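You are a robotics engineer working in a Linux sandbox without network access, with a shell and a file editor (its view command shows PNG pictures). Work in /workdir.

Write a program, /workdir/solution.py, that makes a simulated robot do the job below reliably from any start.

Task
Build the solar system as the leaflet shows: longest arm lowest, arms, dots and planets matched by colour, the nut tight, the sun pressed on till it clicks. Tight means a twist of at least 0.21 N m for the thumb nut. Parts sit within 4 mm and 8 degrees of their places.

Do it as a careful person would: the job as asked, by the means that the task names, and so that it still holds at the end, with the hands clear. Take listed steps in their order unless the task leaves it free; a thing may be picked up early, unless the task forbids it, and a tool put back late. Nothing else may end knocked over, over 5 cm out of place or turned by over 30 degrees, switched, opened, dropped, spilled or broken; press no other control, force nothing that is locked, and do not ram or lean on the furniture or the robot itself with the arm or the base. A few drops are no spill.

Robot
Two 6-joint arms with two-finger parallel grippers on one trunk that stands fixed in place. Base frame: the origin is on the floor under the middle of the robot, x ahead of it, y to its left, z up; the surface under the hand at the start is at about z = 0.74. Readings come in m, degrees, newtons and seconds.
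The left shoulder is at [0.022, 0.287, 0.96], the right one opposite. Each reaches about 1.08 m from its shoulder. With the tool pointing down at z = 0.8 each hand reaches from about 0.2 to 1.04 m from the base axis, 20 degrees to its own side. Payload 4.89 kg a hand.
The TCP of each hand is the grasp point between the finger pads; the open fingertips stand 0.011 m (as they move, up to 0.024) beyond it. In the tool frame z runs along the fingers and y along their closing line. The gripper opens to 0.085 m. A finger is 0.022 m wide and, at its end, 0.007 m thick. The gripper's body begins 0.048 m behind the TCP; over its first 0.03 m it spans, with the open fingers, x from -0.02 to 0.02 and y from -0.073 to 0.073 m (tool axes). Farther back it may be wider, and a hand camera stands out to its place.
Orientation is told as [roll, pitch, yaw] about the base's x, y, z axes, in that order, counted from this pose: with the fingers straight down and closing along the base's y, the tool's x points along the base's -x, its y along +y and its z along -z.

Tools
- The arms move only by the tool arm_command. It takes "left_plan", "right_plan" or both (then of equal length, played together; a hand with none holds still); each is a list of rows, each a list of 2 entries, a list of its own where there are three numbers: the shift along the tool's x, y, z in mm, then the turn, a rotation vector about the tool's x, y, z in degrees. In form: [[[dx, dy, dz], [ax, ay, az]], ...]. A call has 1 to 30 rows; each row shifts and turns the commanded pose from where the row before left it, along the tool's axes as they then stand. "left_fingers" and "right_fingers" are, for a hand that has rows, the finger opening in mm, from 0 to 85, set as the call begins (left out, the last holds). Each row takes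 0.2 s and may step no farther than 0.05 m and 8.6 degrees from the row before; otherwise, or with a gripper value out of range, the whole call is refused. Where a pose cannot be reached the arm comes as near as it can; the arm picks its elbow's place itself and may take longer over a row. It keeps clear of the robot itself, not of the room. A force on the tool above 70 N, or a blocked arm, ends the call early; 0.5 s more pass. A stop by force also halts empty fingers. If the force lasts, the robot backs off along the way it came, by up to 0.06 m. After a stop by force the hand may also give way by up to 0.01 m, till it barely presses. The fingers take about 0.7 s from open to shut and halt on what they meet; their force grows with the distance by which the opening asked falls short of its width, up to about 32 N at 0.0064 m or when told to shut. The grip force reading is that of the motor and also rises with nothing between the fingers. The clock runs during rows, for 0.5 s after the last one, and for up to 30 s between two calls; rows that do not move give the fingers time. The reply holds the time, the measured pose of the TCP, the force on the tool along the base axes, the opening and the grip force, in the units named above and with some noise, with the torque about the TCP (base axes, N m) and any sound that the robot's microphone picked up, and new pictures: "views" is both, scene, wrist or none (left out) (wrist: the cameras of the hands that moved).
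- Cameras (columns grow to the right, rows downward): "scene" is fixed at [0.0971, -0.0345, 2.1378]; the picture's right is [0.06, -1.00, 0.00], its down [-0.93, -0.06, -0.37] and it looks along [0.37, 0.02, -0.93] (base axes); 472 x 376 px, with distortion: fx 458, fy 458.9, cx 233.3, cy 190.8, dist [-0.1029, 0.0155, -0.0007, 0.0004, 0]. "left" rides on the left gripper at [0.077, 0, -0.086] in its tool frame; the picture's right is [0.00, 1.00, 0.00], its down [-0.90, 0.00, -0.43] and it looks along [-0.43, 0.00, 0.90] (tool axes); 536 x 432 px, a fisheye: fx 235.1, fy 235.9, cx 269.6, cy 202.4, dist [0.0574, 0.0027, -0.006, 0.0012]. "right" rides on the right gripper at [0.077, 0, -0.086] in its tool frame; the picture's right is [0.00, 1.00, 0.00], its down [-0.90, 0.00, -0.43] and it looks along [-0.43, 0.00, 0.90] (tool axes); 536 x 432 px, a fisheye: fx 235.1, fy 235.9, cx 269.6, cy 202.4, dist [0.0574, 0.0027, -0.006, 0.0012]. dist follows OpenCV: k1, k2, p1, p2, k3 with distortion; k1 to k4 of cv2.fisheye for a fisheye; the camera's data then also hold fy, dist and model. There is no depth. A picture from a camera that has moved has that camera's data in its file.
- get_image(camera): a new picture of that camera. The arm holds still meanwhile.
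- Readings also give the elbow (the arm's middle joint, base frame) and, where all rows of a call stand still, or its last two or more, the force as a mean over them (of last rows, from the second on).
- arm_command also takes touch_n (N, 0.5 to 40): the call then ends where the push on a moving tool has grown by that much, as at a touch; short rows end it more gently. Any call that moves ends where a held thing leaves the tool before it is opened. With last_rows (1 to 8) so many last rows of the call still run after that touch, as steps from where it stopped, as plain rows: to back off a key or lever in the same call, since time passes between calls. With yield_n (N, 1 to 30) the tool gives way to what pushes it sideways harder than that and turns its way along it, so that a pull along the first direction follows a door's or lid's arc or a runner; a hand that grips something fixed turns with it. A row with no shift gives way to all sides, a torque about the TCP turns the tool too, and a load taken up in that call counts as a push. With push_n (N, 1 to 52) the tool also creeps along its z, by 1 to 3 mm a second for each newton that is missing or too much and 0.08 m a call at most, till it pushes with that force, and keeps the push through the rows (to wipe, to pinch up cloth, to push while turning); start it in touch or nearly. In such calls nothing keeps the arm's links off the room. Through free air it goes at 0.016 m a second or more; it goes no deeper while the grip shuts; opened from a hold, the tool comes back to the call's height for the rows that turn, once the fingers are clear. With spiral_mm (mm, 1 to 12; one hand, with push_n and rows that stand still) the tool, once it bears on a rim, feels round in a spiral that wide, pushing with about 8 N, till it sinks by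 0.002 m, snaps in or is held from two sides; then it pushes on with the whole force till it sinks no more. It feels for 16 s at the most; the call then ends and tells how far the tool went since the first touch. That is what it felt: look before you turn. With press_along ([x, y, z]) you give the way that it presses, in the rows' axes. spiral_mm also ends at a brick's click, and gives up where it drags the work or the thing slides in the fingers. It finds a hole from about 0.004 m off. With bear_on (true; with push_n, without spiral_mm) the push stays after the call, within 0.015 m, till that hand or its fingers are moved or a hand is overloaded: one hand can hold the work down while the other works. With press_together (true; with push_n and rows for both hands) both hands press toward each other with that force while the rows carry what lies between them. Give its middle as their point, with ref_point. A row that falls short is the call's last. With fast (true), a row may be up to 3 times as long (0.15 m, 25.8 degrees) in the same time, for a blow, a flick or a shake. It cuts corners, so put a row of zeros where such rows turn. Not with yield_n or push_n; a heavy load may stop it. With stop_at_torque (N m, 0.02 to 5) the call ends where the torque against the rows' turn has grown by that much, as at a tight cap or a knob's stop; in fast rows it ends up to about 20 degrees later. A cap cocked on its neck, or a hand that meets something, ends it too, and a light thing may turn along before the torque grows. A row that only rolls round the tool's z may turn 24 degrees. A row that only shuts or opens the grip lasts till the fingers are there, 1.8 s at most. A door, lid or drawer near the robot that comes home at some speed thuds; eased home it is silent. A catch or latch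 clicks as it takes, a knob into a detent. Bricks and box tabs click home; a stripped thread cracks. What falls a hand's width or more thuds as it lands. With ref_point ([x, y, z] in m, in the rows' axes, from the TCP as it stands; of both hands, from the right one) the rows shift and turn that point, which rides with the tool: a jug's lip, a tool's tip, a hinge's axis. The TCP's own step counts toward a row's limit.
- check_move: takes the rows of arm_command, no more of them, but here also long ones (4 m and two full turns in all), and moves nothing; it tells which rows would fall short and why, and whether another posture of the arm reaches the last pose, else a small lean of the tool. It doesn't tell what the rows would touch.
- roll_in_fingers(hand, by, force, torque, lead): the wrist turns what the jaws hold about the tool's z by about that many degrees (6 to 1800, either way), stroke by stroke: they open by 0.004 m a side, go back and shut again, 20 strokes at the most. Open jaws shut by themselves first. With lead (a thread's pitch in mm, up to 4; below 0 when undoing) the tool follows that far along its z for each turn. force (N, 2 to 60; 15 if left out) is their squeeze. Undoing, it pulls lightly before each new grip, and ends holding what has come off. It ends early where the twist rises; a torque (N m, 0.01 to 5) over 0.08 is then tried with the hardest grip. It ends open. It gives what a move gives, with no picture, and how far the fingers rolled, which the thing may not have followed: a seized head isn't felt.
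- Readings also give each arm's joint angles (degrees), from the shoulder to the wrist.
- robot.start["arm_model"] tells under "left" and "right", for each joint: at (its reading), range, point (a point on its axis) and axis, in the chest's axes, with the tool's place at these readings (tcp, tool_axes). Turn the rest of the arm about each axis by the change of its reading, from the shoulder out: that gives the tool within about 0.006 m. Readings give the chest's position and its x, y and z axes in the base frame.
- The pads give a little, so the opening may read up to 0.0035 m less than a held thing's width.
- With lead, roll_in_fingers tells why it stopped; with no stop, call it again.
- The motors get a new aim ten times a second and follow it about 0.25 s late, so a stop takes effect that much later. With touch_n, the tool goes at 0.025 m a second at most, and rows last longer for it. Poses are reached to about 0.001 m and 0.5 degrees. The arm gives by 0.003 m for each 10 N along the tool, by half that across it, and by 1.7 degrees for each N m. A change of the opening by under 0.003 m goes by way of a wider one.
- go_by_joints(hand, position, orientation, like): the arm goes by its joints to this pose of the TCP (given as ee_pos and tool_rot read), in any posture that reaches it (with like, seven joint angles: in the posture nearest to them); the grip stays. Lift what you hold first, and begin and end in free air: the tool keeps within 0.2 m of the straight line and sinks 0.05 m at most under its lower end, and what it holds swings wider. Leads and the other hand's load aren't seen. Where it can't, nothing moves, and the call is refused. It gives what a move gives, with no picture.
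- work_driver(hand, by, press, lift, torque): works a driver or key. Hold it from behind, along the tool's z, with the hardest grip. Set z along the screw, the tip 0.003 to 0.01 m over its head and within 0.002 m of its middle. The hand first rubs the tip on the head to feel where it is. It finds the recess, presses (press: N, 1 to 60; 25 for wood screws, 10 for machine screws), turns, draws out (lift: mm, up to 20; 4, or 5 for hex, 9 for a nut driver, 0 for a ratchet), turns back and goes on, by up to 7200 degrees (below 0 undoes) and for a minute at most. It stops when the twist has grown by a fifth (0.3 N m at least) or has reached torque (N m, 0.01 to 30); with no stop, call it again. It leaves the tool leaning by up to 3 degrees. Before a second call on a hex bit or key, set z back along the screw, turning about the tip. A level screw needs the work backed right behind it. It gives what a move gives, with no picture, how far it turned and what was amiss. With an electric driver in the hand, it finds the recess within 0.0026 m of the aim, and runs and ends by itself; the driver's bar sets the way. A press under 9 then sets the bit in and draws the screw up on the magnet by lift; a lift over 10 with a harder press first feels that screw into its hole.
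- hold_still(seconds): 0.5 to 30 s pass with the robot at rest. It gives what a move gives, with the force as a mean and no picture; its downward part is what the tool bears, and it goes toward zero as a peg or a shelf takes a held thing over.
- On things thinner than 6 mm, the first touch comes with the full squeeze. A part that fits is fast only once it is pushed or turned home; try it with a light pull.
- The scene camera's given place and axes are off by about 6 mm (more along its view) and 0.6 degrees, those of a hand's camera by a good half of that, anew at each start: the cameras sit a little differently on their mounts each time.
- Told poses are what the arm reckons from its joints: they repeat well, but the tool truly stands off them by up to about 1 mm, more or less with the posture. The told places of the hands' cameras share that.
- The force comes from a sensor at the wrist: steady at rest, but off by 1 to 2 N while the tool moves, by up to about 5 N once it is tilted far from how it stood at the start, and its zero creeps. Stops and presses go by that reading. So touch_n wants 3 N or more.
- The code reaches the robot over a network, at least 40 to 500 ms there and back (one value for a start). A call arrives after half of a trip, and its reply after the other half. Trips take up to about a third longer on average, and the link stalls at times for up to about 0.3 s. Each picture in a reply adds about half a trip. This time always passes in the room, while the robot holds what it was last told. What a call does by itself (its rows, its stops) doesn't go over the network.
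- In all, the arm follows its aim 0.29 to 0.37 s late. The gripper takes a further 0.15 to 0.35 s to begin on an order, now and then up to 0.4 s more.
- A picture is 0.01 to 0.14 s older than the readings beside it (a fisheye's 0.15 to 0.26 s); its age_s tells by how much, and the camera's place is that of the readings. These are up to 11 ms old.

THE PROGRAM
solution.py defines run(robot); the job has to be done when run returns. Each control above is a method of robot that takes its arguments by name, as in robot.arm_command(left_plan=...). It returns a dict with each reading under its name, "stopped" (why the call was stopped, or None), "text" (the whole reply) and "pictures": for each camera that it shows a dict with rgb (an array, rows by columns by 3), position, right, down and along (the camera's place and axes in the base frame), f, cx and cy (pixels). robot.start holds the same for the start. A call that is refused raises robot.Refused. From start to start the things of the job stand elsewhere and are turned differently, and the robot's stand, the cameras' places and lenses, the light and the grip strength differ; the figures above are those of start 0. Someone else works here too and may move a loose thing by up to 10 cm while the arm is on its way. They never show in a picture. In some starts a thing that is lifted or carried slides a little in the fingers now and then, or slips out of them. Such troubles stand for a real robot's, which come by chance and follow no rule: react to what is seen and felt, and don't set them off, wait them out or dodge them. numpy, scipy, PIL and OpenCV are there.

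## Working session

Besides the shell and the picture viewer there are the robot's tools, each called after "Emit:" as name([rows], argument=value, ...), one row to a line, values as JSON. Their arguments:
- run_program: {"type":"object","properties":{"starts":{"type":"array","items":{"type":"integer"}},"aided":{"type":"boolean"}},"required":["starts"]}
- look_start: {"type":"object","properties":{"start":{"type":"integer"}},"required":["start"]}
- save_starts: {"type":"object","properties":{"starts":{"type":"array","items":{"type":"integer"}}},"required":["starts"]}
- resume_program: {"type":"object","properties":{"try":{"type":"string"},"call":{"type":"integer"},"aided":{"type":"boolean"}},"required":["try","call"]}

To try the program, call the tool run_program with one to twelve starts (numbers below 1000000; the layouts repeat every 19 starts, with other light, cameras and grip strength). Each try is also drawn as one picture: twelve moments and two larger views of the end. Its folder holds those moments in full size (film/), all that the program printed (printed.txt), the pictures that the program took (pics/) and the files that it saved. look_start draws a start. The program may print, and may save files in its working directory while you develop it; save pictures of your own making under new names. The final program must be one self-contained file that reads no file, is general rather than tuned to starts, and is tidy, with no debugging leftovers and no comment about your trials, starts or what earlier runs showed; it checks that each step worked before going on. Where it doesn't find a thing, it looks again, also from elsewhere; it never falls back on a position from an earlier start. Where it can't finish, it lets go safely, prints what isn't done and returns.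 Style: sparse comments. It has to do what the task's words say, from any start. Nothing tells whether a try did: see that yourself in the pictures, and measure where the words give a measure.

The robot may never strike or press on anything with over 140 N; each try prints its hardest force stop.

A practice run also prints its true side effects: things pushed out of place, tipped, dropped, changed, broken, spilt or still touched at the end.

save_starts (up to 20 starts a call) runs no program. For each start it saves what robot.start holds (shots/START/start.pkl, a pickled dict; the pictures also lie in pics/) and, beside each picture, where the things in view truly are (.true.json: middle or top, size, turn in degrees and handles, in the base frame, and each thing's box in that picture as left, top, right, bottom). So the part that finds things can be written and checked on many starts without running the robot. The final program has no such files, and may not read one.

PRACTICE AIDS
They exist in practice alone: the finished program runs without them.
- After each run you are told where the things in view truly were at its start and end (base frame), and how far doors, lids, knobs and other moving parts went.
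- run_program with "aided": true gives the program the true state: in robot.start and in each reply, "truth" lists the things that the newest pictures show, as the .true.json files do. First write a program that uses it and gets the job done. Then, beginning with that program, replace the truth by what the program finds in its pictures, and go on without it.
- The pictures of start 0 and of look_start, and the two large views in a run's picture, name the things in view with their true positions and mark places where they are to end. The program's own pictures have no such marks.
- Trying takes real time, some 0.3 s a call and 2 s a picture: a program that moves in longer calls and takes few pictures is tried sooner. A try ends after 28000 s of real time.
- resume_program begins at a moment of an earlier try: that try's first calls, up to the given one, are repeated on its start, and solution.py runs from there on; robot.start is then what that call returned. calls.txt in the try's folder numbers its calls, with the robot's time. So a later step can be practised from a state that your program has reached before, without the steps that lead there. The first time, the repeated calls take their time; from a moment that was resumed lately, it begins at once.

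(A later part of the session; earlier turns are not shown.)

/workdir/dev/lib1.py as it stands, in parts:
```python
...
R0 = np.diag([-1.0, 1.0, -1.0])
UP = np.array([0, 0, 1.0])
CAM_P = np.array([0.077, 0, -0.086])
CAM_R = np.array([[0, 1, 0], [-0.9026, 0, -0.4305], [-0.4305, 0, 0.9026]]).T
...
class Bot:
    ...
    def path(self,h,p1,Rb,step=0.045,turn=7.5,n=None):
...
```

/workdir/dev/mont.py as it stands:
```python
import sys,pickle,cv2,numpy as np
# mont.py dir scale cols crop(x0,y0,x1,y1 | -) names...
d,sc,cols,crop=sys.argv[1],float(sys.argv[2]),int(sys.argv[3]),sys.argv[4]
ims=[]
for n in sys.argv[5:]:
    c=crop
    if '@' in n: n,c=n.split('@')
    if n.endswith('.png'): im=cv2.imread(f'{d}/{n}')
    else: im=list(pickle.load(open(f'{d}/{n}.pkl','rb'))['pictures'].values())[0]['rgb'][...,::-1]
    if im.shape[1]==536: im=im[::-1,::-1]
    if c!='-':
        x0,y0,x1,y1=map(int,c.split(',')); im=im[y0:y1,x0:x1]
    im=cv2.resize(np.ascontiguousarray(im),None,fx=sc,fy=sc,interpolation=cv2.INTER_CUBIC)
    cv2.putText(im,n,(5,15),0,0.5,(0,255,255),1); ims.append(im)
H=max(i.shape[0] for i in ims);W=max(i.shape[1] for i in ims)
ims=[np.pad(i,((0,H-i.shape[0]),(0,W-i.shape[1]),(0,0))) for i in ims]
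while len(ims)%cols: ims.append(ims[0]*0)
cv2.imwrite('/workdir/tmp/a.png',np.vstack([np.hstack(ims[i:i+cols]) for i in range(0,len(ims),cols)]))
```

Emit:
run_program(starts=[0,3,7,13], aided=true)

```text
start 0: the program ran to its end; ended at 64 s after 18 calls; force stops 0; side effects: none; picture: runs/006_start0/film.png
truly, at the start (base frame, m): solar system base middle [0.715, 0.05, 0.818], turned -90.0 degrees; purple planet arm middle [0.704, 0.406, 0.806], turned 75.0 degrees; model neptune middle [0.674, -0.083, 0.755], turned -90.0 degrees; teal planet arm middle [0.551, 0.179, 0.8], turned -101.0 degrees; model uranus middle [0.526, 0.035, 0.755], turned -155.0 degrees; yellow planet arm middle [0.866, 0.326, 0.794], turned -24.0 degrees; model saturn middle [0.775, -0.171, 0.768], turned -72.0 degrees; planet ring middle [0.691, -0.361, 0.757], turned -54.0 degrees; orange planet arm middle [0.555, 0.361, 0.788], turned 101.0 degrees; model jupiter middle [0.798, -0.074, 0.761], turned 98.0 degrees; red planet arm middle [0.75, 0.2, 0.782], turned -141.0 degrees; model mars middle [0.704, -0.149, 0.75], turned -49.0 degrees; blue planet arm middle [0.552, -0.264, 0.776], turned -77.0 degrees; model earth middle [0.672, -0.459, 0.752], turned 130.0 degrees; white planet arm middle [0.643, -0.278, 0.77], turned 173.0 degrees; model venus middle [0.497, -0.354, 0.752], turned -34.0 degrees
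truly, at the end (base frame, m): solar system base middle [0.715, 0.05, 0.818], turned -90.0 degrees; purple planet arm middle [0.704, 0.406, 0.806], turned 75.0 degrees; model neptune middle [0.674, -0.083, 0.755], turned -90.0 degrees; teal planet arm middle [0.551, 0.179, 0.8], turned -101.0 degrees; model uranus middle [0.526, 0.035, 0.755], turned -155.0 degrees; yellow planet arm middle [0.866, 0.326, 0.794], turned -24.0 degrees; model saturn middle [0.775, -0.171, 0.768], turned -72.0 degrees; planet ring middle [0.691, -0.361, 0.757], turned -54.0 degrees; orange planet arm middle [0.555, 0.361, 0.788], turned 101.0 degrees; model jupiter middle [0.798, -0.074, 0.761], turned 98.0 degrees; red planet arm middle [0.75, 0.2, 0.782], turned -141.0 degrees; model mars middle [0.704, -0.149, 0.75], turned -49.0 degrees; blue planet arm middle [0.552, -0.264, 0.776], turned -77.0 degrees; model earth middle [0.672, -0.459, 0.752], turned 130.0 degrees; white planet arm middle [0.643, -0.278, 0.77], turned 173.0 degrees; model venus middle [0.497, -0.354, 0.752], turned -34.0 degrees
0 0.43 t 13.2 p [0.5056, -0.1007, 0.941] err [-0.2 -0.6 -0. ] [-0.3 -0.1 -0.2] F [-1.5, 1.1, -0.1] w 0.0853 g 0.0 {}
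0 0.30 t 16.8 p [0.6725, 0.079, 0.9423] err [ 0.6 -0.4 -0.5] [0.2 0.1 0. ] F [-0.3, -0.7, 0.0] w 0.0853 g 0.0 {}
0 0.30 t 20.1 p [0.7195, 0.0667, 0.9433] err [ 0.1 -0.7 -0.9] [-0.1  0.1 -0. ] F [-0.6, -0.3, 0.1] w 0.0853 g 0.1 {}
0 0.30 t 28.1 p [0.7293, -0.001, 0.9424] err [ 0.2 -0.8 -0.4] [ 0.  -0.1 -0.1] F [-0.2, 0.4, -0.3] w 0.0853 g 0.1 {}
0 0.30 t 31.5 p [0.7329, 0.0488, 0.9432] err [ 0.   0.2 -1. ] [-0.1 -0.2 -0.3] F [-0.6, -0.3, -0.3] w 0.0853 g 0.1 {}
0 0.43 t 41.1 p [0.491, 0.1764, 0.9415] err [ 0.2 -0.2  0.5] [-0.1  0.3 -0. ] F [-0.1, 0.5, -0.2] w 0.0853 g 0.0 {}
0 0.30 t 44.7 p [0.7237, 0.101, 0.9426] err [ 0.1 -0.4 -0.2] [ 0.   0.3 -0.2] F [-0.4, -0.7, -0.4] w 0.0853 g 0.1 {}
0 0.30 t 48.1 p [0.7324, 0.0529, 0.9432] err [-0.2 -0.4 -1. ] [-0.1 -0.   0. ] F [-0.2, 0.1, -0.1] w 0.0853 g 0.0 {}
0 0.30 t 56.1 p [0.6751, 0.0159, 0.9422] err [-0.3 -0.2 -0.6] [ 0.1 -0.  -0. ] F [-0.4, 0.2, 0.0] w 0.0853 g 0.0 {}
0 0.30 t 59.4 p [0.7215, 0.0331, 0.9432] err [ 0.2 -0.1 -1. ] [-0.1  0.1 -0.2] F [-0.3, 0.5, 0.0] w 0.0853 g 0.0 {}

start 3: the program ran to its end; ended at 62 s after 18 calls; force stops 0; side effects: none; picture: runs/006_start3/film.png
truly, at the start (base frame, m): solar system base middle [0.61, 0.001, 0.818], turned -141.0 degrees; purple planet arm middle [0.694, 0.273, 0.806], turned 94.0 degrees; model neptune middle [0.894, -0.071, 0.755], turned 47.0 degrees; teal planet arm middle [0.562, 0.264, 0.8], turned 86.0 degrees; model uranus middle [0.815, -0.555, 0.755], turned 31.0 degrees; yellow planet arm middle [0.846, 0.047, 0.794], turned 49.0 degrees; model saturn middle [0.768, -0.154, 0.758], turned -4.0 degrees; planet ring middle [0.747, -0.505, 0.757], turned -108.0 degrees; orange planet arm middle [0.629, 0.227, 0.788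], turned -97.0 degrees; model jupiter middle [0.632, -0.55, 0.761], turned -30.0 degrees; red planet arm middle [0.85, 0.206, 0.782], turned 63.0 degrees; model mars middle [0.798, -0.181, 0.75], turned 141.0 degrees; blue planet arm middle [0.553, -0.314, 0.776], turned 71.0 degrees; model earth middle [0.564, -0.535, 0.752], turned -70.0 degrees; white planet arm middle [0.615, -0.299, 0.77], turned -90.0 degrees; model venus middle [0.69, -0.402, 0.752], turned 54.0 degrees
truly, at the end (base frame, m): solar system base middle [0.61, 0.001, 0.818], turned -141.0 degrees; purple planet arm middle [0.694, 0.273, 0.806], turned 94.0 degrees; model neptune middle [0.894, -0.071, 0.755], turned 47.0 degrees; teal planet arm middle [0.562, 0.264, 0.8], turned 86.0 degrees; model uranus middle [0.815, -0.555, 0.755], turned 31.0 degrees; yellow planet arm middle [0.846, 0.047, 0.794], turned 49.0 degrees; model saturn middle [0.768, -0.154, 0.758], turned -4.0 degrees; planet ring middle [0.747, -0.505, 0.757], turned -108.0 degrees; orange planet arm middle [0.629, 0.227, 0.788], turned -97.0 degrees; model jupiter middle [0.632, -0.55, 0.761], turned -30.0 degrees; red planet arm middle [0.85, 0.206, 0.782], turned 63.0 degrees; model mars middle [0.798, -0.181, 0.75], turned 141.0 degrees; blue planet arm middle [0.553, -0.314, 0.776], turned 71.0 degrees; model earth middle [0.564, -0.535, 0.752], turned -70.0 degrees; white planet arm middle [0.615, -0.299, 0.77], turned -90.0 degrees; model venus middle [0.69, -0.402, 0.752], turned 54.0 degrees
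0 0.43 t 12.2 p [0.4051, -0.1556, 0.9411] err [-0.4 -0.1  0.1] [ 0.2 -0.2  0.1] F [0.5, 0.2, -0.9] w 0.0851 g 0.0 {}
0 0.30 t 15.9 p [0.5658, 0.0286, 0.9434] err [-0.3 -0.5  0.6] [ 0.   0.  -0.1] F [-0.1, -0.4, -0.3] w 0.0851 g 0.1 {}
0 0.30 t 19.2 p [0.6138, 0.0183, 0.9442] err [-0.1 -0.2 -0. ] [-0.1  0.1 -0. ] F [0.1, 0.1, -0.7] w 0.0851 g 0.2 {}
0 0.30 t 27.1 p [0.6254, -0.0485, 0.9431] err [-0.2  0.3  0.3] [-0.1 -0.   0.2] F [0.0, 0.4, 0.2] w 0.0851 g 0.2 {}
0 0.30 t 30.4 p [0.6272, -0.0, 0.944] err [-0.7 -0.2 -0.2] [-0.1 -0.1  0.2] F [0.5, 0.0, -0.4] w 0.0851 g 0.1 {}
0 0.43 t 39.7 p [0.4047, 0.1576, 0.9411] err [-0.5  0.6  0.1] [-0.1 -0.  -0.1] F [0.0, -0.5, 0.2] w 0.0851 g 0.0 {}
0 0.30 t 43.4 p [0.6252, 0.0514, 0.9425] err [-0.3  0.6 -0.3] [-0.1 -0.1  0.2] F [0.1, 0.1, -0.6] w 0.0851 g 0.1 {}
0 0.30 t 46.7 p [0.6274, 0.0018, 0.9437] err [-0.5 -0.  -0.5] [ 0.  -0.1  0.2] F [0.7, 0.2, 0.0] w 0.0851 g 0.0 {}
0 0.30 t 54.6 p [0.5664, -0.0269, 0.9425] err [ 0.3  0.3 -0.3] [ 0.3  0.2 -0.2] F [0.5, 0.4, -0.7] w 0.0851 g 0.1 {}
0 0.30 t 57.9 p [0.6142, -0.0163, 0.9431] err [ 0.3  0.2 -1.1] [-0.   0.1  0.1] F [-0.3, -0.7, 0.1] w 0.0851 g 0.0 {}

start 7: the program ran to its end; ended at 59 s after 18 calls; force stops 0; side effects: none; picture: runs/006_start7/film.png
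truly, at the start (base frame, m): solar system base middle [0.64, 0.056, 0.818], turned 12.0 degrees; purple planet arm middle [0.682, 0.295, 0.806], turned 84.0 degrees; model neptune middle [0.674, -0.322, 0.755], turned 2.0 degrees; teal planet arm middle [0.505, 0.265, 0.8], turned 90.0 degrees; model uranus middle [0.871, 0.031, 0.755], turned 56.0 degrees; yellow planet arm middle [0.8, 0.092, 0.794], turned 104.0 degrees; model saturn middle [0.729, -0.476, 0.758], turned -156.0 degrees; planet ring middle [0.669, -0.38, 0.752], turned -102.0 degrees; orange planet arm middle [0.591, 0.263, 0.788], turned 82.0 degrees; model jupiter middle [0.857, -0.505, 0.761], turned 163.0 degrees; red planet arm middle [0.85, 0.263, 0.782], turned -68.0 degrees; model mars middle [0.703, -0.306, 0.75], turned -43.0 degrees; blue planet arm middle [0.544, -0.256, 0.776], turned -97.0 degrees; model earth middle [0.881, -0.126, 0.752], turned -106.0 degrees; white planet arm middle [0.691, -0.203, 0.77], turned -102.0 degrees; model venus middle [0.524, -0.46, 0.752], turned -138.0 degrees
truly, at the end (base frame, m): solar system base middle [0.569, -0.001, 0.818], turned 11.0 degrees; purple planet arm middle [0.682, 0.295, 0.806], turned 84.0 degrees; model neptune middle [0.674, -0.322, 0.755], turned 2.0 degrees; teal planet arm middle [0.505, 0.265, 0.8], turned 90.0 degrees; model uranus middle [0.871, 0.031, 0.755], turned 56.0 degrees; yellow planet arm middle [0.8, 0.092, 0.794], turned 104.0 degrees; model saturn middle [0.729, -0.476, 0.758], turned -156.0 degrees; planet ring middle [0.669, -0.38, 0.752], turned -102.0 degrees; orange planet arm middle [0.591, 0.263, 0.788], turned 82.0 degrees; model jupiter middle [0.857, -0.505, 0.761], turned 163.0 degrees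; red planet arm middle [0.85, 0.263, 0.782], turned -68.0 degrees; model mars middle [0.703, -0.306, 0.75], turned -43.0 degrees; blue planet arm middle [0.544, -0.256, 0.776], turned -97.0 degrees; model earth middle [0.881, -0.126, 0.752], turned -106.0 degrees; white planet arm middle [0.691, -0.203, 0.77], turned -102.0 degrees; model venus middle [0.524, -0.46, 0.752], turned -138.0 degrees
0 0.43 t 11.8 p [0.441, -0.1076, 0.9414] err [ 0.  -0.2  0.4] [-0.1 -0.1 -0.3] F [0.1, -0.7, 0.5] w 0.0853 g 0.1 {}
0 0.30 t 15.1 p [0.5945, 0.0824, 0.9418] err [-0.6 -0.2 -1. ] [-0.1  0.2 -0.1] F [-0.3, -0.1, 0.2] w 0.0853 g 0.1 {}
0 0.30 t 18.2 p [0.6432, 0.073, 0.943] err [-0.1 -0.6 -1.2] [-0.1  0.3 -0.1] F [-0.3, 0.5, 0.6] w 0.0853 g 0.1 {}
0 0.30 t 25.8 p [0.6572, 0.0063, 0.942] err [-0.1 -0.5 -0.8] [-0.2  0.2 -0.1] F [-0.4, 0.5, 0.4] w 0.0853 g 0.1 {}
0 0.30 t 28.9 p [0.658, 0.0552, 0.9426] err [ 0.1 -0.6 -1.6] [-0.2  0.1 -0.2] F [0.0, 0.0, 0.7] w 0.0853 g 0.0 {}
0 0.43 t 38.0 p [0.4212, 0.1929, 0.9414] err [-0.7  0.   0.4] [ 0.  -0.1 -0.1] F [-0.7, 0.9, -0.3] w 0.0853 g 0.0 {}
0 0.30 t 41.5 p [0.6509, 0.1069, 0.9426] err [-0.  -0.1 -0.2] [-0.1  0.1 -0.1] F [0.3, 0.1, -0.4] w 0.0853 g 0.0 {}
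0 0.30 t 44.6 p [0.6572, 0.0584, 0.9438] err [-0.6 -0.1 -0.4] [-0.1 -0.  -0.1] F [-0.2, 0.5, -1.0] w 0.0853 g 0.1 {}
0 0.30 t 52.2 p [0.599, 0.0236, 0.9422] err [ 0.2 -0.4 -0.6] [ 0.1  0.2 -0.2] F [0.1, 0.1, -0.7] w 0.0853 g 0.0 {}
0 0.30 t 55.3 p [0.6454, 0.039, 0.9433] err [-0.1  0.1 -0.9] [ 0. -0.  0.] F [-0.2, 0.3, -0.3] w 0.0853 g 0.1 {}

start 13: the program ran to its end; ended at 71 s after 18 calls; force stops 0; side effects: none; picture: runs/006_start13/film.png
truly, at the start (base frame, m): solar system base middle [0.715, 0.15, 0.818], turned -90.0 degrees; purple planet arm middle [0.72, 0.482, 0.806], turned 82.0 degrees; model neptune middle [0.883, -0.142, 0.765], turned 42.0 degrees; teal planet arm middle [0.545, 0.303, 0.8], turned 102.0 degrees; model uranus middle [0.583, 0.105, 0.755], turned 101.0 degrees; yellow planet arm middle [0.85, 0.413, 0.794], turned -123.0 degrees; model saturn middle [0.929, -0.257, 0.759], turned 161.0 degrees; planet ring middle [0.667, -0.276, 0.757], turned -63.0 degrees; orange planet arm middle [0.626, 0.404, 0.788], turned 94.0 degrees; model jupiter middle [0.662, 0.028, 0.761], turned -85.0 degrees; red planet arm middle [0.714, 0.307, 0.782], turned 51.0 degrees; model mars middle [0.688, -0.271, 0.769], turned -157.0 degrees; blue planet arm middle [0.542, -0.113, 0.776], turned -110.0 degrees; model earth middle [0.822, -0.01, 0.752], turned -8.0 degrees; white planet arm middle [0.7, -0.063, 0.77], turned -87.0 degrees; model venus middle [0.598, -0.297, 0.752], turned 2.0 degrees
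truly, at the end (base frame, m): solar system base middle [0.715, 0.15, 0.818], turned -90.0 degrees; purple planet arm middle [0.72, 0.482, 0.806], turned 82.0 degrees; model neptune middle [0.883, -0.142, 0.765], turned 42.0 degrees; teal planet arm middle [0.545, 0.303, 0.8], turned 102.0 degrees; model uranus middle [0.583, 0.105, 0.755], turned 101.0 degrees; yellow planet arm middle [0.85, 0.413, 0.794], turned -123.0 degrees; model saturn middle [0.929, -0.257, 0.759], turned 161.0 degrees; planet ring middle [0.667, -0.276, 0.757], turned -63.0 degrees; orange planet arm middle [0.626, 0.404, 0.788], turned 94.0 degrees; model jupiter middle [0.662, 0.028, 0.761], turned -85.0 degrees; red planet arm middle [0.714, 0.307, 0.782], turned 51.0 degrees; model mars middle [0.688, -0.271, 0.769], turned -157.0 degrees; blue planet arm middle [0.542, -0.113, 0.776], turned -110.0 degrees; model earth middle [0.822, -0.01, 0.752], turned -8.0 degrees; white planet arm middle [0.7, -0.063, 0.77], turned -87.0 degrees; model venus middle [0.598, -0.297, 0.752], turned 2.0 degrees
0 0.43 t 16.0 p [0.5198, -0.0187, 0.9411] err [-1.   0.3  0.1] [-0.1 -0.1 -0.2] F [-1.0, -0.5, 0.9] w 0.0851 g 0.0 {}
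0 0.30 t 19.9 p [0.6692, 0.1756, 0.943] err [-0.2  0.3  0.2] [ 0.  -0.1 -0.1] F [-0.4, 0.1, -0.1] w 0.0851 g 0.0 {}
0 0.30 t 23.6 p [0.7174, 0.1678, 0.944] err [-0.4  0.1 -0.2] [-0.  0. -0.] F [-1.0, 0.5, 0.2] w 0.0851 g 0.1 {}
0 0.30 t 32.2 p [0.7342, 0.1017, 0.9427] err [ 0.5  0.4 -0.1] [ 0.1  0.  -0. ] F [-0.1, 0.5, 0.4] w 0.0851 g 0.1 {}
0 0.30 t 35.9 p [0.7328, 0.1512, 0.9431] err [-0.1  0.9 -1.1] [-0.   0.  -0.1] F [-0.6, -0.9, 0.2] w 0.0851 g 0.0 {}
0 0.43 t 46.1 p [0.4767, 0.2481, 0.9413] err [-0.2 -0.   0.3] [-0.1  0.2 -0. ] F [-1.6, -1.8, -1.2] w 0.0851 g 0.0 {}
0 0.30 t 50.1 p [0.717, 0.2023, 0.9424] err [-0.2  0.2 -0.4] [ 0.1  0.2 -0.1] F [0.0, 0.0, 0.0] w 0.0851 g 0.1 {}
0 0.30 t 53.8 p [0.7321, 0.1554, 0.9435] err [ 0.  -0.  -0.7] [ 0.2  0.2 -0.1] F [-1.2, 0.0, -0.5] w 0.0851 g 0.1 {}
0 0.30 t 62.4 p [0.6805, 0.1117, 0.9421] err [ 0.7  0.2 -0.7] [-0.   0.1  0. ] F [0.6, -0.1, -0.5] w 0.0851 g 0.0 {}
0 0.30 t 66.1 p [0.7231, 0.1345, 0.9427] err [-0.2  0.4 -1.5] [-0.   0.3 -0. ] F [-0.8, -0.6, -0.7] w 0.0851 g 0.1 {}
```

```bash
ls /workdir/runs
```

```text
002_start1
003_start0
004_start0
005_start0
006_start0
006_start13
006_start3
006_start7
```

```bash
cd /workdir
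python3 dev/mont.py runs/006_start7 0.75 4 - survey0 survey3 cal_right0 cal_right1 cal_right2 cal_right3 cal_right4 cal_left0 cal_left1 cal_left2 cal_left3 cal_left4
python3 - <<'E'
import sys; sys.path.insert(0,'dev')
from lib1 import *
np.set_printoptions(suppress=True,precision=2,linewidth=150)
for s in (0,13):
  for h in ('left','right'):
    for n in ['survey%d'%k for k in range(0,4,2)]+['cal_%s%d'%(h,k) for k in range(5)]:
        d=pickle.load(open(f'runs/006_start{s}/{n}.pkl','rb'))
        c=d['pictures'][h];p=np.array(d[h+'_ee_pos']);R=Rot.from_euler('xyz',d[h+'_tool_rot'],degrees=True).as_matrix()@R0
        C=np.array([c['right'],c['down'],c['along']]).T
        print(s,h,n,R.T@(c['position']-p)*1000,Rot.from_matrix(R.T@C@CAM_R.T).as_rotvec(degrees=True),(C@CAM_R.T).T@(c['position']-p)*1000)
E
```

```text
0 left survey0 [ 77.1   0.4 -85.7] [ 0.    0.01 -0.08] [ 77.11   0.51 -85.69]
0 left survey2 [ 77.2    0.45 -85.53] [ 0.03 -0.02 -0.03] [ 77.18   0.45 -85.55]
0 left cal_left0 [ 77.65   0.29 -86.12] [-0.05 -0.05 -0.03] [ 77.57   0.4  -86.18]
0 left cal_left1 [ 77.2   -0.46 -85.8 ] [-0.07  0.03 -0.05] [ 77.24  -0.28 -85.77]
0 left cal_left2 [ 76.58  -0.84 -85.81] [-0.03  0.08 -0.04] [ 76.7   -0.74 -85.7 ]
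0 left cal_left3 [ 76.49   0.64 -85.43] [ 0.01 -0.06  0.  ] [ 76.41   0.62 -85.51]
0 left cal_left4 [ 76.1    0.34 -85.68] [ 0.09 -0.01 -0.03] [ 76.08   0.24 -85.69]
0 right survey0 [ 76.9    0.19 -86.9 ] [-0.01 -0.03 -0.02] [ 76.86   0.23 -86.94]
0 right survey2 [ 76.85   0.03 -86.93] [-0.03 -0.06 -0.04] [ 76.76   0.14 -87.01]
0 right cal_right0 [ 76.32  -0.02 -86.53] [-0.01 -0.03  0.  ] [ 76.27  -0.01 -86.57]
0 right cal_right1 [ 77.35  -0.11 -86.73] [-0.06 -0.    0.  ] [ 77.35  -0.03 -86.73]
0 right cal_right2 [ 77.03   0.31 -86.95] [ 0.04  0.06 -0.04] [ 77.13   0.3  -86.87]
0 right cal_right3 [ 76.66   0.07 -87.1 ] [-0.02  0.    0.  ] [ 76.67   0.1  -87.1 ]
0 right cal_right4 [ 76.76  -0.08 -86.78] [ 0.06 -0.01 -0.06] [ 76.73  -0.08 -86.8 ]
13 left survey0 [ 77.25   0.7  -85.87] [-0.03  0.11 -0.12] [ 77.41   0.9  -85.72]
13 left survey2 [ 77.05   0.8  -85.76] [ 0.02  0.14 -0.06] [ 77.26   0.85 -85.58]
13 left cal_left0 [ 77.33   0.24 -85.9 ] [-0.1   0.12 -0.11] [ 77.5    0.53 -85.74]
13 left cal_left1 [ 77.32  -0.26 -85.56] [ 0.11  0.03 -0.1 ] [ 77.36  -0.29 -85.53]
13 left cal_left2 [ 76.67  -0.85 -85.79] [ 0.03 -0.05 -0.1 ] [ 76.6   -0.77 -85.85]
13 left cal_left3 [ 76.51   0.43 -85.57] [-0.12  0.12 -0.12] [ 76.69   0.78 -85.4 ]
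13 left cal_left4 [ 76.12   0.24 -85.69] [-0.04 -0.08 -0.05] [ 75.99   0.35 -85.79]
13 right survey0 [ 76.85  -0.07 -86.87] [ 0.01  0.08 -0.07] [ 76.98   0.01 -86.76]
13 right survey2 [ 76.85   0.05 -86.73] [-0.01  0.08 -0.12] [ 76.97   0.24 -86.62]
13 right cal_right0 [ 76.34  -0.05 -86.66] [-0.15  0.09 -0.05] [ 76.47   0.24 -86.54]
13 right cal_right1 [ 76.79   0.01 -86.93] [ 0.04  0.09 -0.07] [ 76.93   0.05 -86.82]
13 right cal_right2 [ 76.94   0.01 -87.06] [ 0.1   0.05 -0.09] [ 77.02  -0.02 -87.  ]
13 right cal_right3 [ 76.77  -0.04 -86.93] [-0.11 -0.04 -0.12] [ 76.71   0.3  -87.  ]
13 right cal_right4 [ 76.99  -0.05 -87.05] [ 0.09 -0.06 -0.07] [ 76.91  -0.09 -87.14]
```

View /workdir/tmp/a.png

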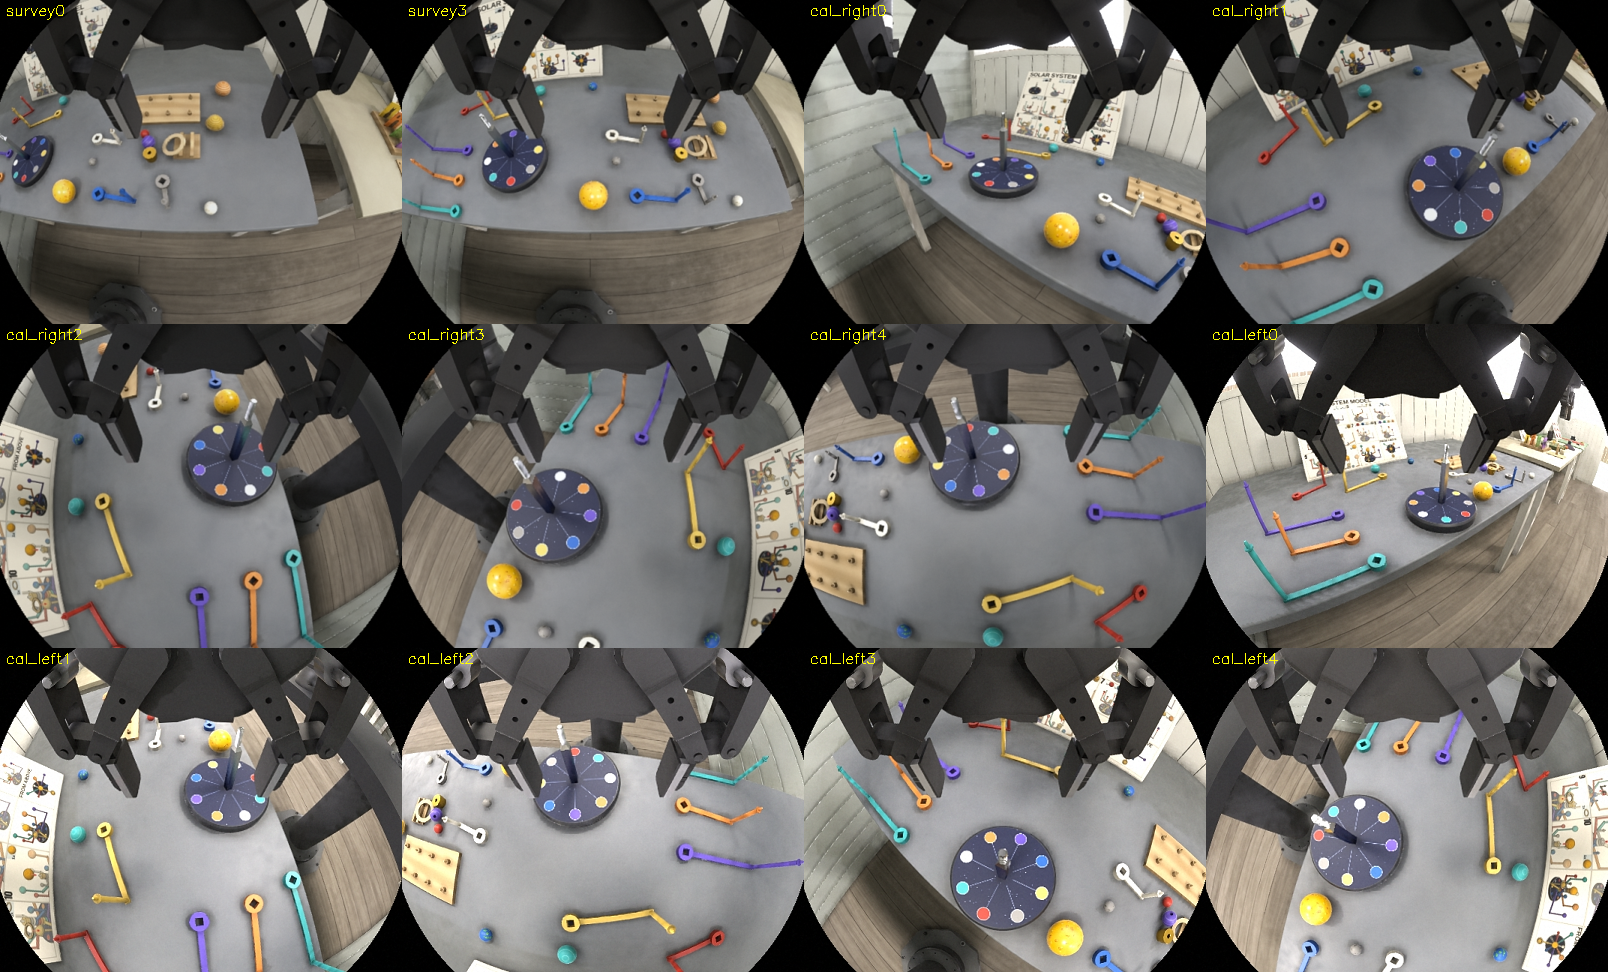

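```bash
cd /workdir; cat > dev/cal0.py <<'E'
import sys; sys.path.insert(0,'/workdir/dev')
from lib1 import *
from scipy.optimize import least_squares
np.set_printoptions(suppress=True,precision=2,linewidth=170)
class V:
    def __init__(s,d,h,mode='cam'):
        c=s.c=d['pictures'][h]; s.h=h; s.im=c['rgb'].astype('f4')
        s.C=Rot.from_matrix(np.array([c['right'],c['down'],c['along']]).T).as_matrix(); s.p=c['position']
        if mode=='tool':
            s.p=np.array(d[h+'_ee_pos'])+s.C@CAM_R.T@CAM_P
        s.m=np.zeros(6); s.off=np.zeros(3)
    def pose(s): return s.p+s.off+s.C@CAM_R.T@s.m[:3]/1000, s.C@Rot.from_rotvec(s.m[3:],degrees=True).as_matrix()
    def proj(s,P):
        p,C=s.pose(); c=s.c; q=(P-p)@C
        r=np.hypot(q[...,0],q[...,1]); t=np.arctan2(r,q[...,2]); k=c['dist']
        td=t*(1+k[0]*t**2+k[1]*t**4+k[2]*t**6+k[3]*t**8)*getattr(s,'fs',1)
        return np.stack([c['f']*td*q[...,0]/r+c['cx']+getattr(s,'dc',(0,0))[0],c['fy']*td*q[...,1]/r+c['cy']+getattr(s,'dc',(0,0))[1]],-1)
    def at(s,P):
        return cv2.remap(s.im,s.proj(P).astype('f4'),None,cv2.INTER_CUBIC)
def dots(b,r=0.066):
    a=np.radians(b[3]+45*np.arange(8)); return np.array(b[:3])+r*np.c_[np.cos(a),np.sin(a),0*a]
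def measure(v,b):
    out=[]
    a=np.arange(32)*np.pi/16; D=np.c_[np.cos(a),np.sin(a),0*a]; rr=np.arange(0.002,0.0175,0.0002)
    for k,c in enumerate(dots(b)):
        for it in range(4):
            g=v.at(c+D[:,None]*rr[:,None])@[.3,.59,.11]; g=g[:,:-6]-g[:,6:]
            r=rr[3:-3][g.argmax(1)]; A=np.c_[D[:,:2],a*0+1]; w=a*0+1
            for j in range(6):
                x=np.linalg.lstsq(A*w[:,None],r*w,rcond=None)[0]; w=1/(1+((A@x-r)/0.0006)**2)
            c=c+[x[0],x[1],0]
        if (abs(A@x-r)<0.0009).mean()>0.93: out.append((k,v.proj(c),x[2]))
    return out
def calib(s,mode,names,extra=False,run='006',hands=('left','right'),quiet=False):
  res={}
  for h in hands:
    ds=[pickle.load(open(f'/workdir/runs/{run}_start{s}/{n.replace("H",h)}.pkl','rb')) for n in names]
    t=[t for t in ds[-1]['truth'] if 'base' in t['name']][0]; b=[*t['centre'][:2],0.758,t['yaw']]
    vs=[V(d,h,mode) for d in ds]
    x=np.r_[np.zeros(6),np.array(b)*[1000,1000,1000,1],66,0,0,0]
    for it in range(2):
        M=[measure(v,x[6:10]/[1000,1000,1000,1]) for v in vs]
        def f(x,per=False):
            D=dots(x[6:10]/[1000,1000,1000,1],x[10]/1000); o=[]
            for v,m in zip(vs,M):
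                v.m=x[:6]
                if extra: v.fs=1+x[11]/100; v.dc=x[12:14]
                o.append(np.array([v.proj(D[k])-u for k,u,r in m]).ravel())
            return o if per else np.concatenate(o+[x[:6]*0.001,x[11:]*0.001])
        x=least_squares(f,x,loss='soft_l1',f_scale=0.2).x
    if not quiet: print(s,h,mode,x,'dot r %.2f'%(1000*np.mean([r for m in M for k,u,r in m])),'rms %.3f'%f(x).std(),[len(m) for m in M])
    res[h]=x
  return res
if __name__=='__main__':
    names=['survey0','survey3']+['cal_H%d'%k for k in range(5)]
    for s in (0,3,13):
        for mode in ('cam','tool'): calib(s,mode,names)
        calib(s,'cam',names,True)
E
python3 dev/cal0.py
```

```text
0 left cam [  2.21  -1.09  -0.42  -0.11   0.07   0.41 714.8   51.11 761.54 -89.92  64.75   0.     0.     0.  ] dot r 10.29 rms 0.086 [6, 0, 1, 7, 7, 7, 8]
0 right cam [ -2.6   -0.47   5.79   0.06   0.31   0.04 714.77  50.8  763.02 -89.89  65.     0.     0.     0.  ] dot r 10.47 rms 0.072 [0, 1, 1, 7, 7, 7, 7]
0 left tool [  1.89  -0.98  -0.56  -0.04   0.06   0.43 715.08  50.51 761.29 -89.95  64.88   0.     0.     0.  ] dot r 10.31 rms 0.108 [3, 0, 1, 7, 7, 7, 8]
0 right tool [  3.52   7.18  -7.47  -0.04  -1.1    3.93 714.94  50.64 763.36 -94.03  68.12   0.     0.     0.  ] dot r 11.29 rms 0.117 [0, 0, 0, 7, 7, 7, 7]
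0 left cam [  2.66  -1.06  -0.84  -0.27  -0.38   0.41 714.8   51.13 761.58 -89.93  64.73   0.24  -1.83   0.46] dot r 10.32 rms 0.086 [6, 1, 1, 7, 7, 7, 8]
0 right cam [  2.02  -0.59  -3.34  -1.11  -0.     0.18 714.78  50.8  762.79 -90.04  65.51   2.79  -1.38   4.79] dot r 10.45 rms 0.070 [0, 1, 0, 7, 7, 7, 7]
3 left cam [  -3.26    0.34    1.42    0.22    0.21    0.02  610.26   -0.52  762.15 -140.65   64.72    0.      0.      0.  ] dot r 10.37 rms 0.121 [6, 3, 2, 7, 7, 7, 7]
3 right cam [   0.14    0.59    4.8     0.15   -0.41   -0.08  610.01   -0.04  763.73 -140.83   64.86    0.      0.      0.  ] dot r 10.39 rms 0.135 [1, 6, 0, 8, 7, 8, 7]
3 left tool [  -3.42    0.55    2.66    0.12    0.12    0.05  610.16    0.3   762.18 -140.71   64.55    0.      0.      0.  ] dot r 10.31 rms 0.082 [6, 3, 0, 7, 7, 7, 8]
3 right tool [   0.35    0.32    4.46    0.08   -0.36   -0.02  609.88    0.1   763.21 -140.91   64.92    0.      0.      0.  ] dot r 10.40 rms 0.122 [1, 7, 0, 8, 7, 8, 7]
3 left cam [  -3.93   -0.9     1.14   -0.19   -0.49   -0.15  610.28   -0.5   761.94 -140.47   64.82   -0.14   -3.85    2.31] dot r 10.37 rms 0.101 [6, 3, 2, 7, 7, 7, 8]
3 right cam [   1.63    0.42    3.05   -0.16    0.54   -0.09  610.05   -0.01  762.78 -140.81   64.99    0.86    3.8     1.03] dot r 10.39 rms 0.135 [1, 6, 1, 8, 7, 8, 7]
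13 left cam [  5.27  -1.15  -1.09  -0.05  -0.36   0.3  714.5  150.51 759.25 -89.92  64.86   0.     0.     0.  ] dot r 10.20 rms 0.147 [5, 3, 1, 7, 8, 7, 8]
13 right cam [ -4.09   0.93   0.52  -0.17   0.46   0.05 714.   150.71 761.58 -90.12  64.88   0.     0.     0.  ] dot r 10.18 rms 0.085 [0, 3, 1, 7, 7, 8, 7]
13 left tool [  5.34  -1.32  -2.08  -0.05  -0.32   0.3  714.99 149.9  760.31 -89.9   64.92   0.     0.     0.  ] dot r 10.22 rms 0.120 [5, 4, 2, 7, 8, 7, 8]
13 right tool [ -4.3    0.89   0.74  -0.2    0.48   0.05 714.17 150.62 760.77 -90.13  64.79   0.     0.     0.  ] dot r 10.20 rms 0.088 [0, 2, 2, 7, 7, 8, 7]
13 left cam [  4.36  -1.26  -0.14   1.18   0.33   0.4  714.49 150.49 759.84 -90.01  64.84  -0.61   2.71  -4.84] dot r 10.19 rms 0.147 [4, 3, 2, 7, 8, 7, 8]
13 right cam [ -3.13   0.36   0.55  -0.22   0.13  -0.01 713.99 150.72 761.67 -90.06  64.86   0.16  -1.81  -0.52] dot r 10.17 rms 0.097 [0, 3, 2, 7, 7, 8, 7]
```

```bash
cd /workdir; sed -i "s/0.758,t\['yaw'\]/0.762,t['yaw']/; s/r=0.066/r=0.065/; s/,66,0,0,0/,65,0,0,0/; s/for it in range(2):/for it in range(4):/; s/x\[:6\]\*0.001/x[:6]*[.03,.03,.03,.3,.3,.3]/" dev/cal0.py; python3 dev/cal0.py | awk 'NR%6<5 && NR%6>0' | sed 's/ *0\. *0\. *0\. *\]/]/'
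cat > tmp/rect.py <<'E'
import sys; sys.path.insert(0,'/workdir/dev')
from cal0 import *
X=calib(0,'cam',['survey0','survey3']+['cal_H%d'%k for k in range(5)],quiet=True)
def load(n,h='right',run='004_start0'):
    v=V(pickle.load(open(f'/workdir/runs/{run}/{n}.pkl','rb')),h); v.m=X[h][:6]; return v
def rect(v,o,ex,ey,xr,yr,k=6,g=10):
    a,b=np.meshgrid(np.arange(*xr,1/k),np.arange(yr[1],yr[0],-1/k))
    im=v.at(np.array(o)+(a[...,None]*np.array(ex)+b[...,None]*np.array(ey))/1000).clip(0,255).astype('u1')[...,::-1].copy()
    for x in range(-200,200,g):
        for y in range(-200,200,g):
            cv2.circle(im,(int((x-xr[0])*k),int((yr[1]-y)*k)),1,(0,0,255),-1)
        cv2.putText(im,str(x),(int((x-xr[0])*k),10),0,.4,(0,255,255)); cv2.putText(im,str(x),(0,int((yr[1]-x)*k)),0,.4,(0,255,255))
    return im
def hs(ims):
    H=max(i.shape[0] for i in ims); return np.hstack([np.pad(i,((0,H-i.shape[0]),(0,4),(0,0))) for i in ims])
def vs(ims):
    H=max(i.shape[1] for i in ims); return np.vstack([np.pad(i,((0,4),(0,H-i.shape[1]),(0,0))) for i in ims])
def hd(a): return np.array([math.cos(math.radians(a)),math.sin(math.radians(a)),0])
if __name__=='__main__':
    b=[*X['right'][6:8]/1000,0.74]
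    A=[rect(load(n),b,[0,-1,0],UP,(-15,15),(95,165),8,5) for n in ('post_c','post_d')]
    hub=np.array([0.552,-0.264,0.74])-hd(-77)*(0.105/2-0.015)
    A.append(rect(load('blue_b'),hub,hd(-77),UP,(-20,100),(-10,80),6))
    B=[rect(load('blue_b'),hub+UP*0.012,hd(-77),hd(13),(-20,40),(-20,20),8,5), rect(load('sun_b'),[.775,-.171,.75],[0,-1,0],UP,(-30,30),(-5,40),6,5),rect(load('nut_b'),[.672,-.281,.752],[1,0,0],[0,1,0],(-40,20),(-20,20),8,5)]
    cv2.imwrite('/workdir/tmp/a.png',vs([hs(A),hs(B)]))
E
python3 tmp/rect.py
```

```text
0 left cam [  2.43  -1.22  -0.01  -0.19   0.09   0.44 714.79  51.13 761.68 -89.95  64.67] dot r 10.30 rms 0.092 [5, 1, 1, 7, 7, 7, 8]
0 right cam [ -2.46  -0.4    6.     0.03   0.3    0.02 714.79  50.79 762.89 -89.89  65.02] dot r 10.45 rms 0.072 [0, 2, 0, 7, 7, 7, 7]
0 left tool [  1.83  -0.81   0.41  -0.08   0.02   0.42 715.1   50.52 760.86 -89.94  64.78] dot r 10.32 rms 0.101 [4, 0, 0, 7, 7, 7, 8]
0 right tool [ -2.45   0.13   4.2    0.06   0.22   0.12 714.87  50.6  763.49 -90.01  65.08] dot r 10.46 rms 0.136 [0, 1, 0, 7, 7, 7, 7]
3 left cam [  -2.92    0.5     2.03    0.13    0.17    0.04  610.27   -0.52  761.88 -140.68   64.71] dot r 10.35 rms 0.112 [6, 4, 1, 7, 7, 7, 8]
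3 right cam [   0.64    0.26    5.92    0.01   -0.35   -0.15  610.03   -0.02  763.   -140.74   64.86] dot r 10.40 rms 0.149 [1, 6, 1, 8, 7, 8, 7]
3 left tool [  -3.48   -0.06    1.04    0.22    0.24    0.05  610.13    0.29  762.83 -140.66   64.72] dot r 10.34 rms 0.108 [6, 2, 2, 7, 7, 7, 8]
3 right tool [   0.53    0.04    5.41    0.01   -0.3    -0.07  609.91    0.13  762.59 -140.84   64.89] dot r 10.43 rms 0.132 [1, 7, 1, 8, 7, 8, 7]
13 left cam [  5.35  -1.2   -1.7   -0.05  -0.36   0.29 714.48 150.52 759.86 -89.91  64.84] dot r 10.19 rms 0.154 [4, 3, 2, 7, 8, 7, 8]
13 right cam [ -3.61   0.75   1.26  -0.32   0.49   0.   713.99 150.7  761.7  -90.09  64.77] dot r 10.21 rms 0.101 [0, 4, 4, 7, 7, 8, 7]
13 left tool [  5.43  -1.41  -2.1   -0.06  -0.3    0.3  714.98 149.91 760.32 -89.91  64.94] dot r 10.19 rms 0.125 [5, 3, 2, 7, 8, 7, 8]
13 right tool [ -4.24   1.12  -0.17  -0.14   0.44   0.05 714.16 150.62 760.93 -90.14  64.95] dot r 10.18 rms 0.089 [0, 4, 2, 7, 7, 8, 7]
```

View /workdir/tmp/a.png

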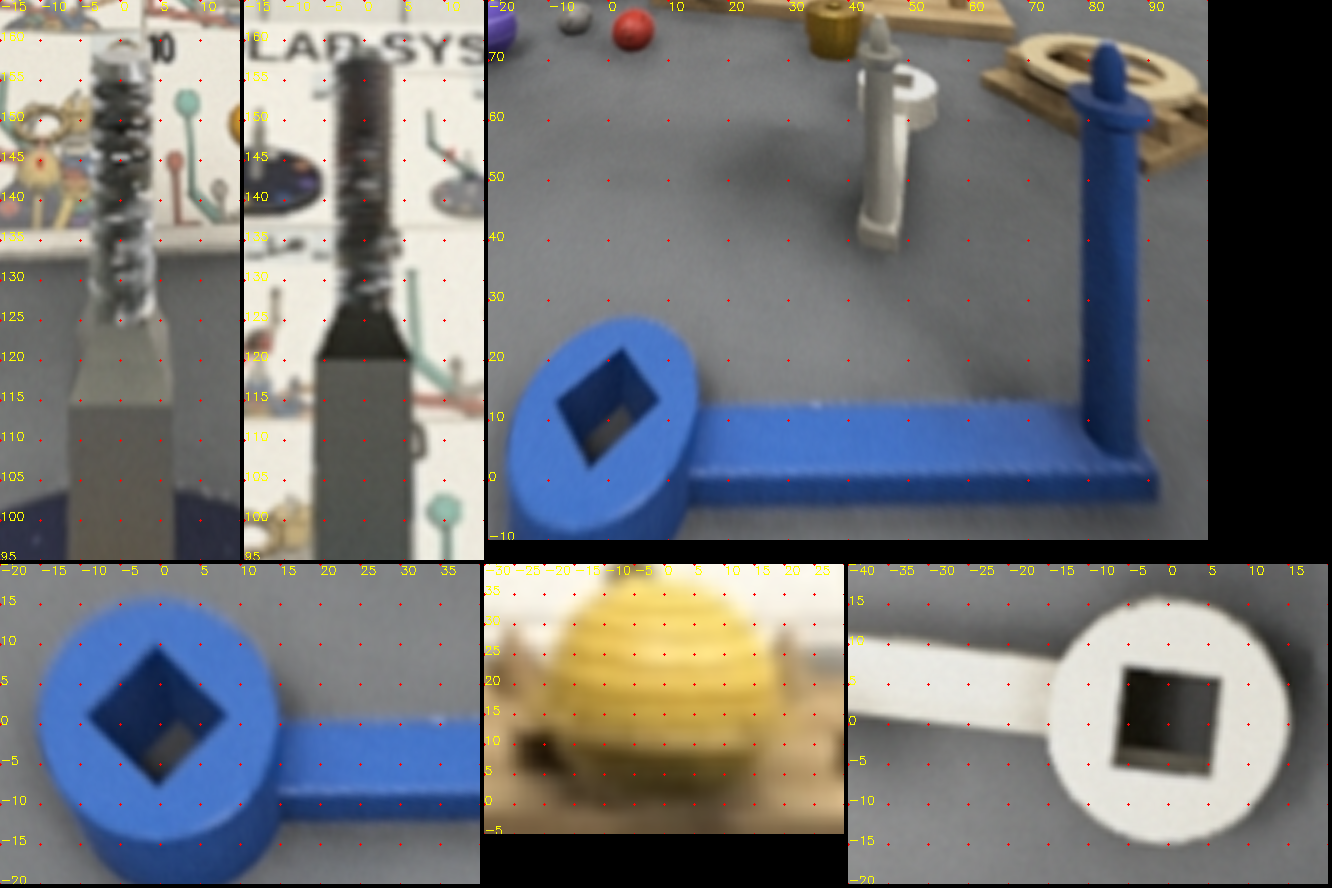

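```bash
cd /workdir
cat > tmp/tri.py <<'E'
from rect import *
A=[rect(load('nut_b'),[.725,-.255,.76],[1,0,0],[0,1,0],(-25,25),(-25,25),5,5),rect(load('nut_a'),[.725,-.255,.76],[1,0,0],[0,1,0],(-25,25),(-25,25),5,5),
rect(load('base_top'),[.568,-.1,.764],[1,0,0],[0,1,0],(-40,40),(-40,40),4,10),rect(load('sun_b'),[.568,-.1,.74],[0,1,0],UP,(-40,40),(-10,60),4,10),rect(load('planets'),[.709,-.109,.748],[1,0,0],[0,1,0],(-25,25),(-25,25),5,5)]
cv2.imwrite('/workdir/tmp/a.png',hs(A))
E
cd tmp; python3 tri.py
```

```text
(no output)
```

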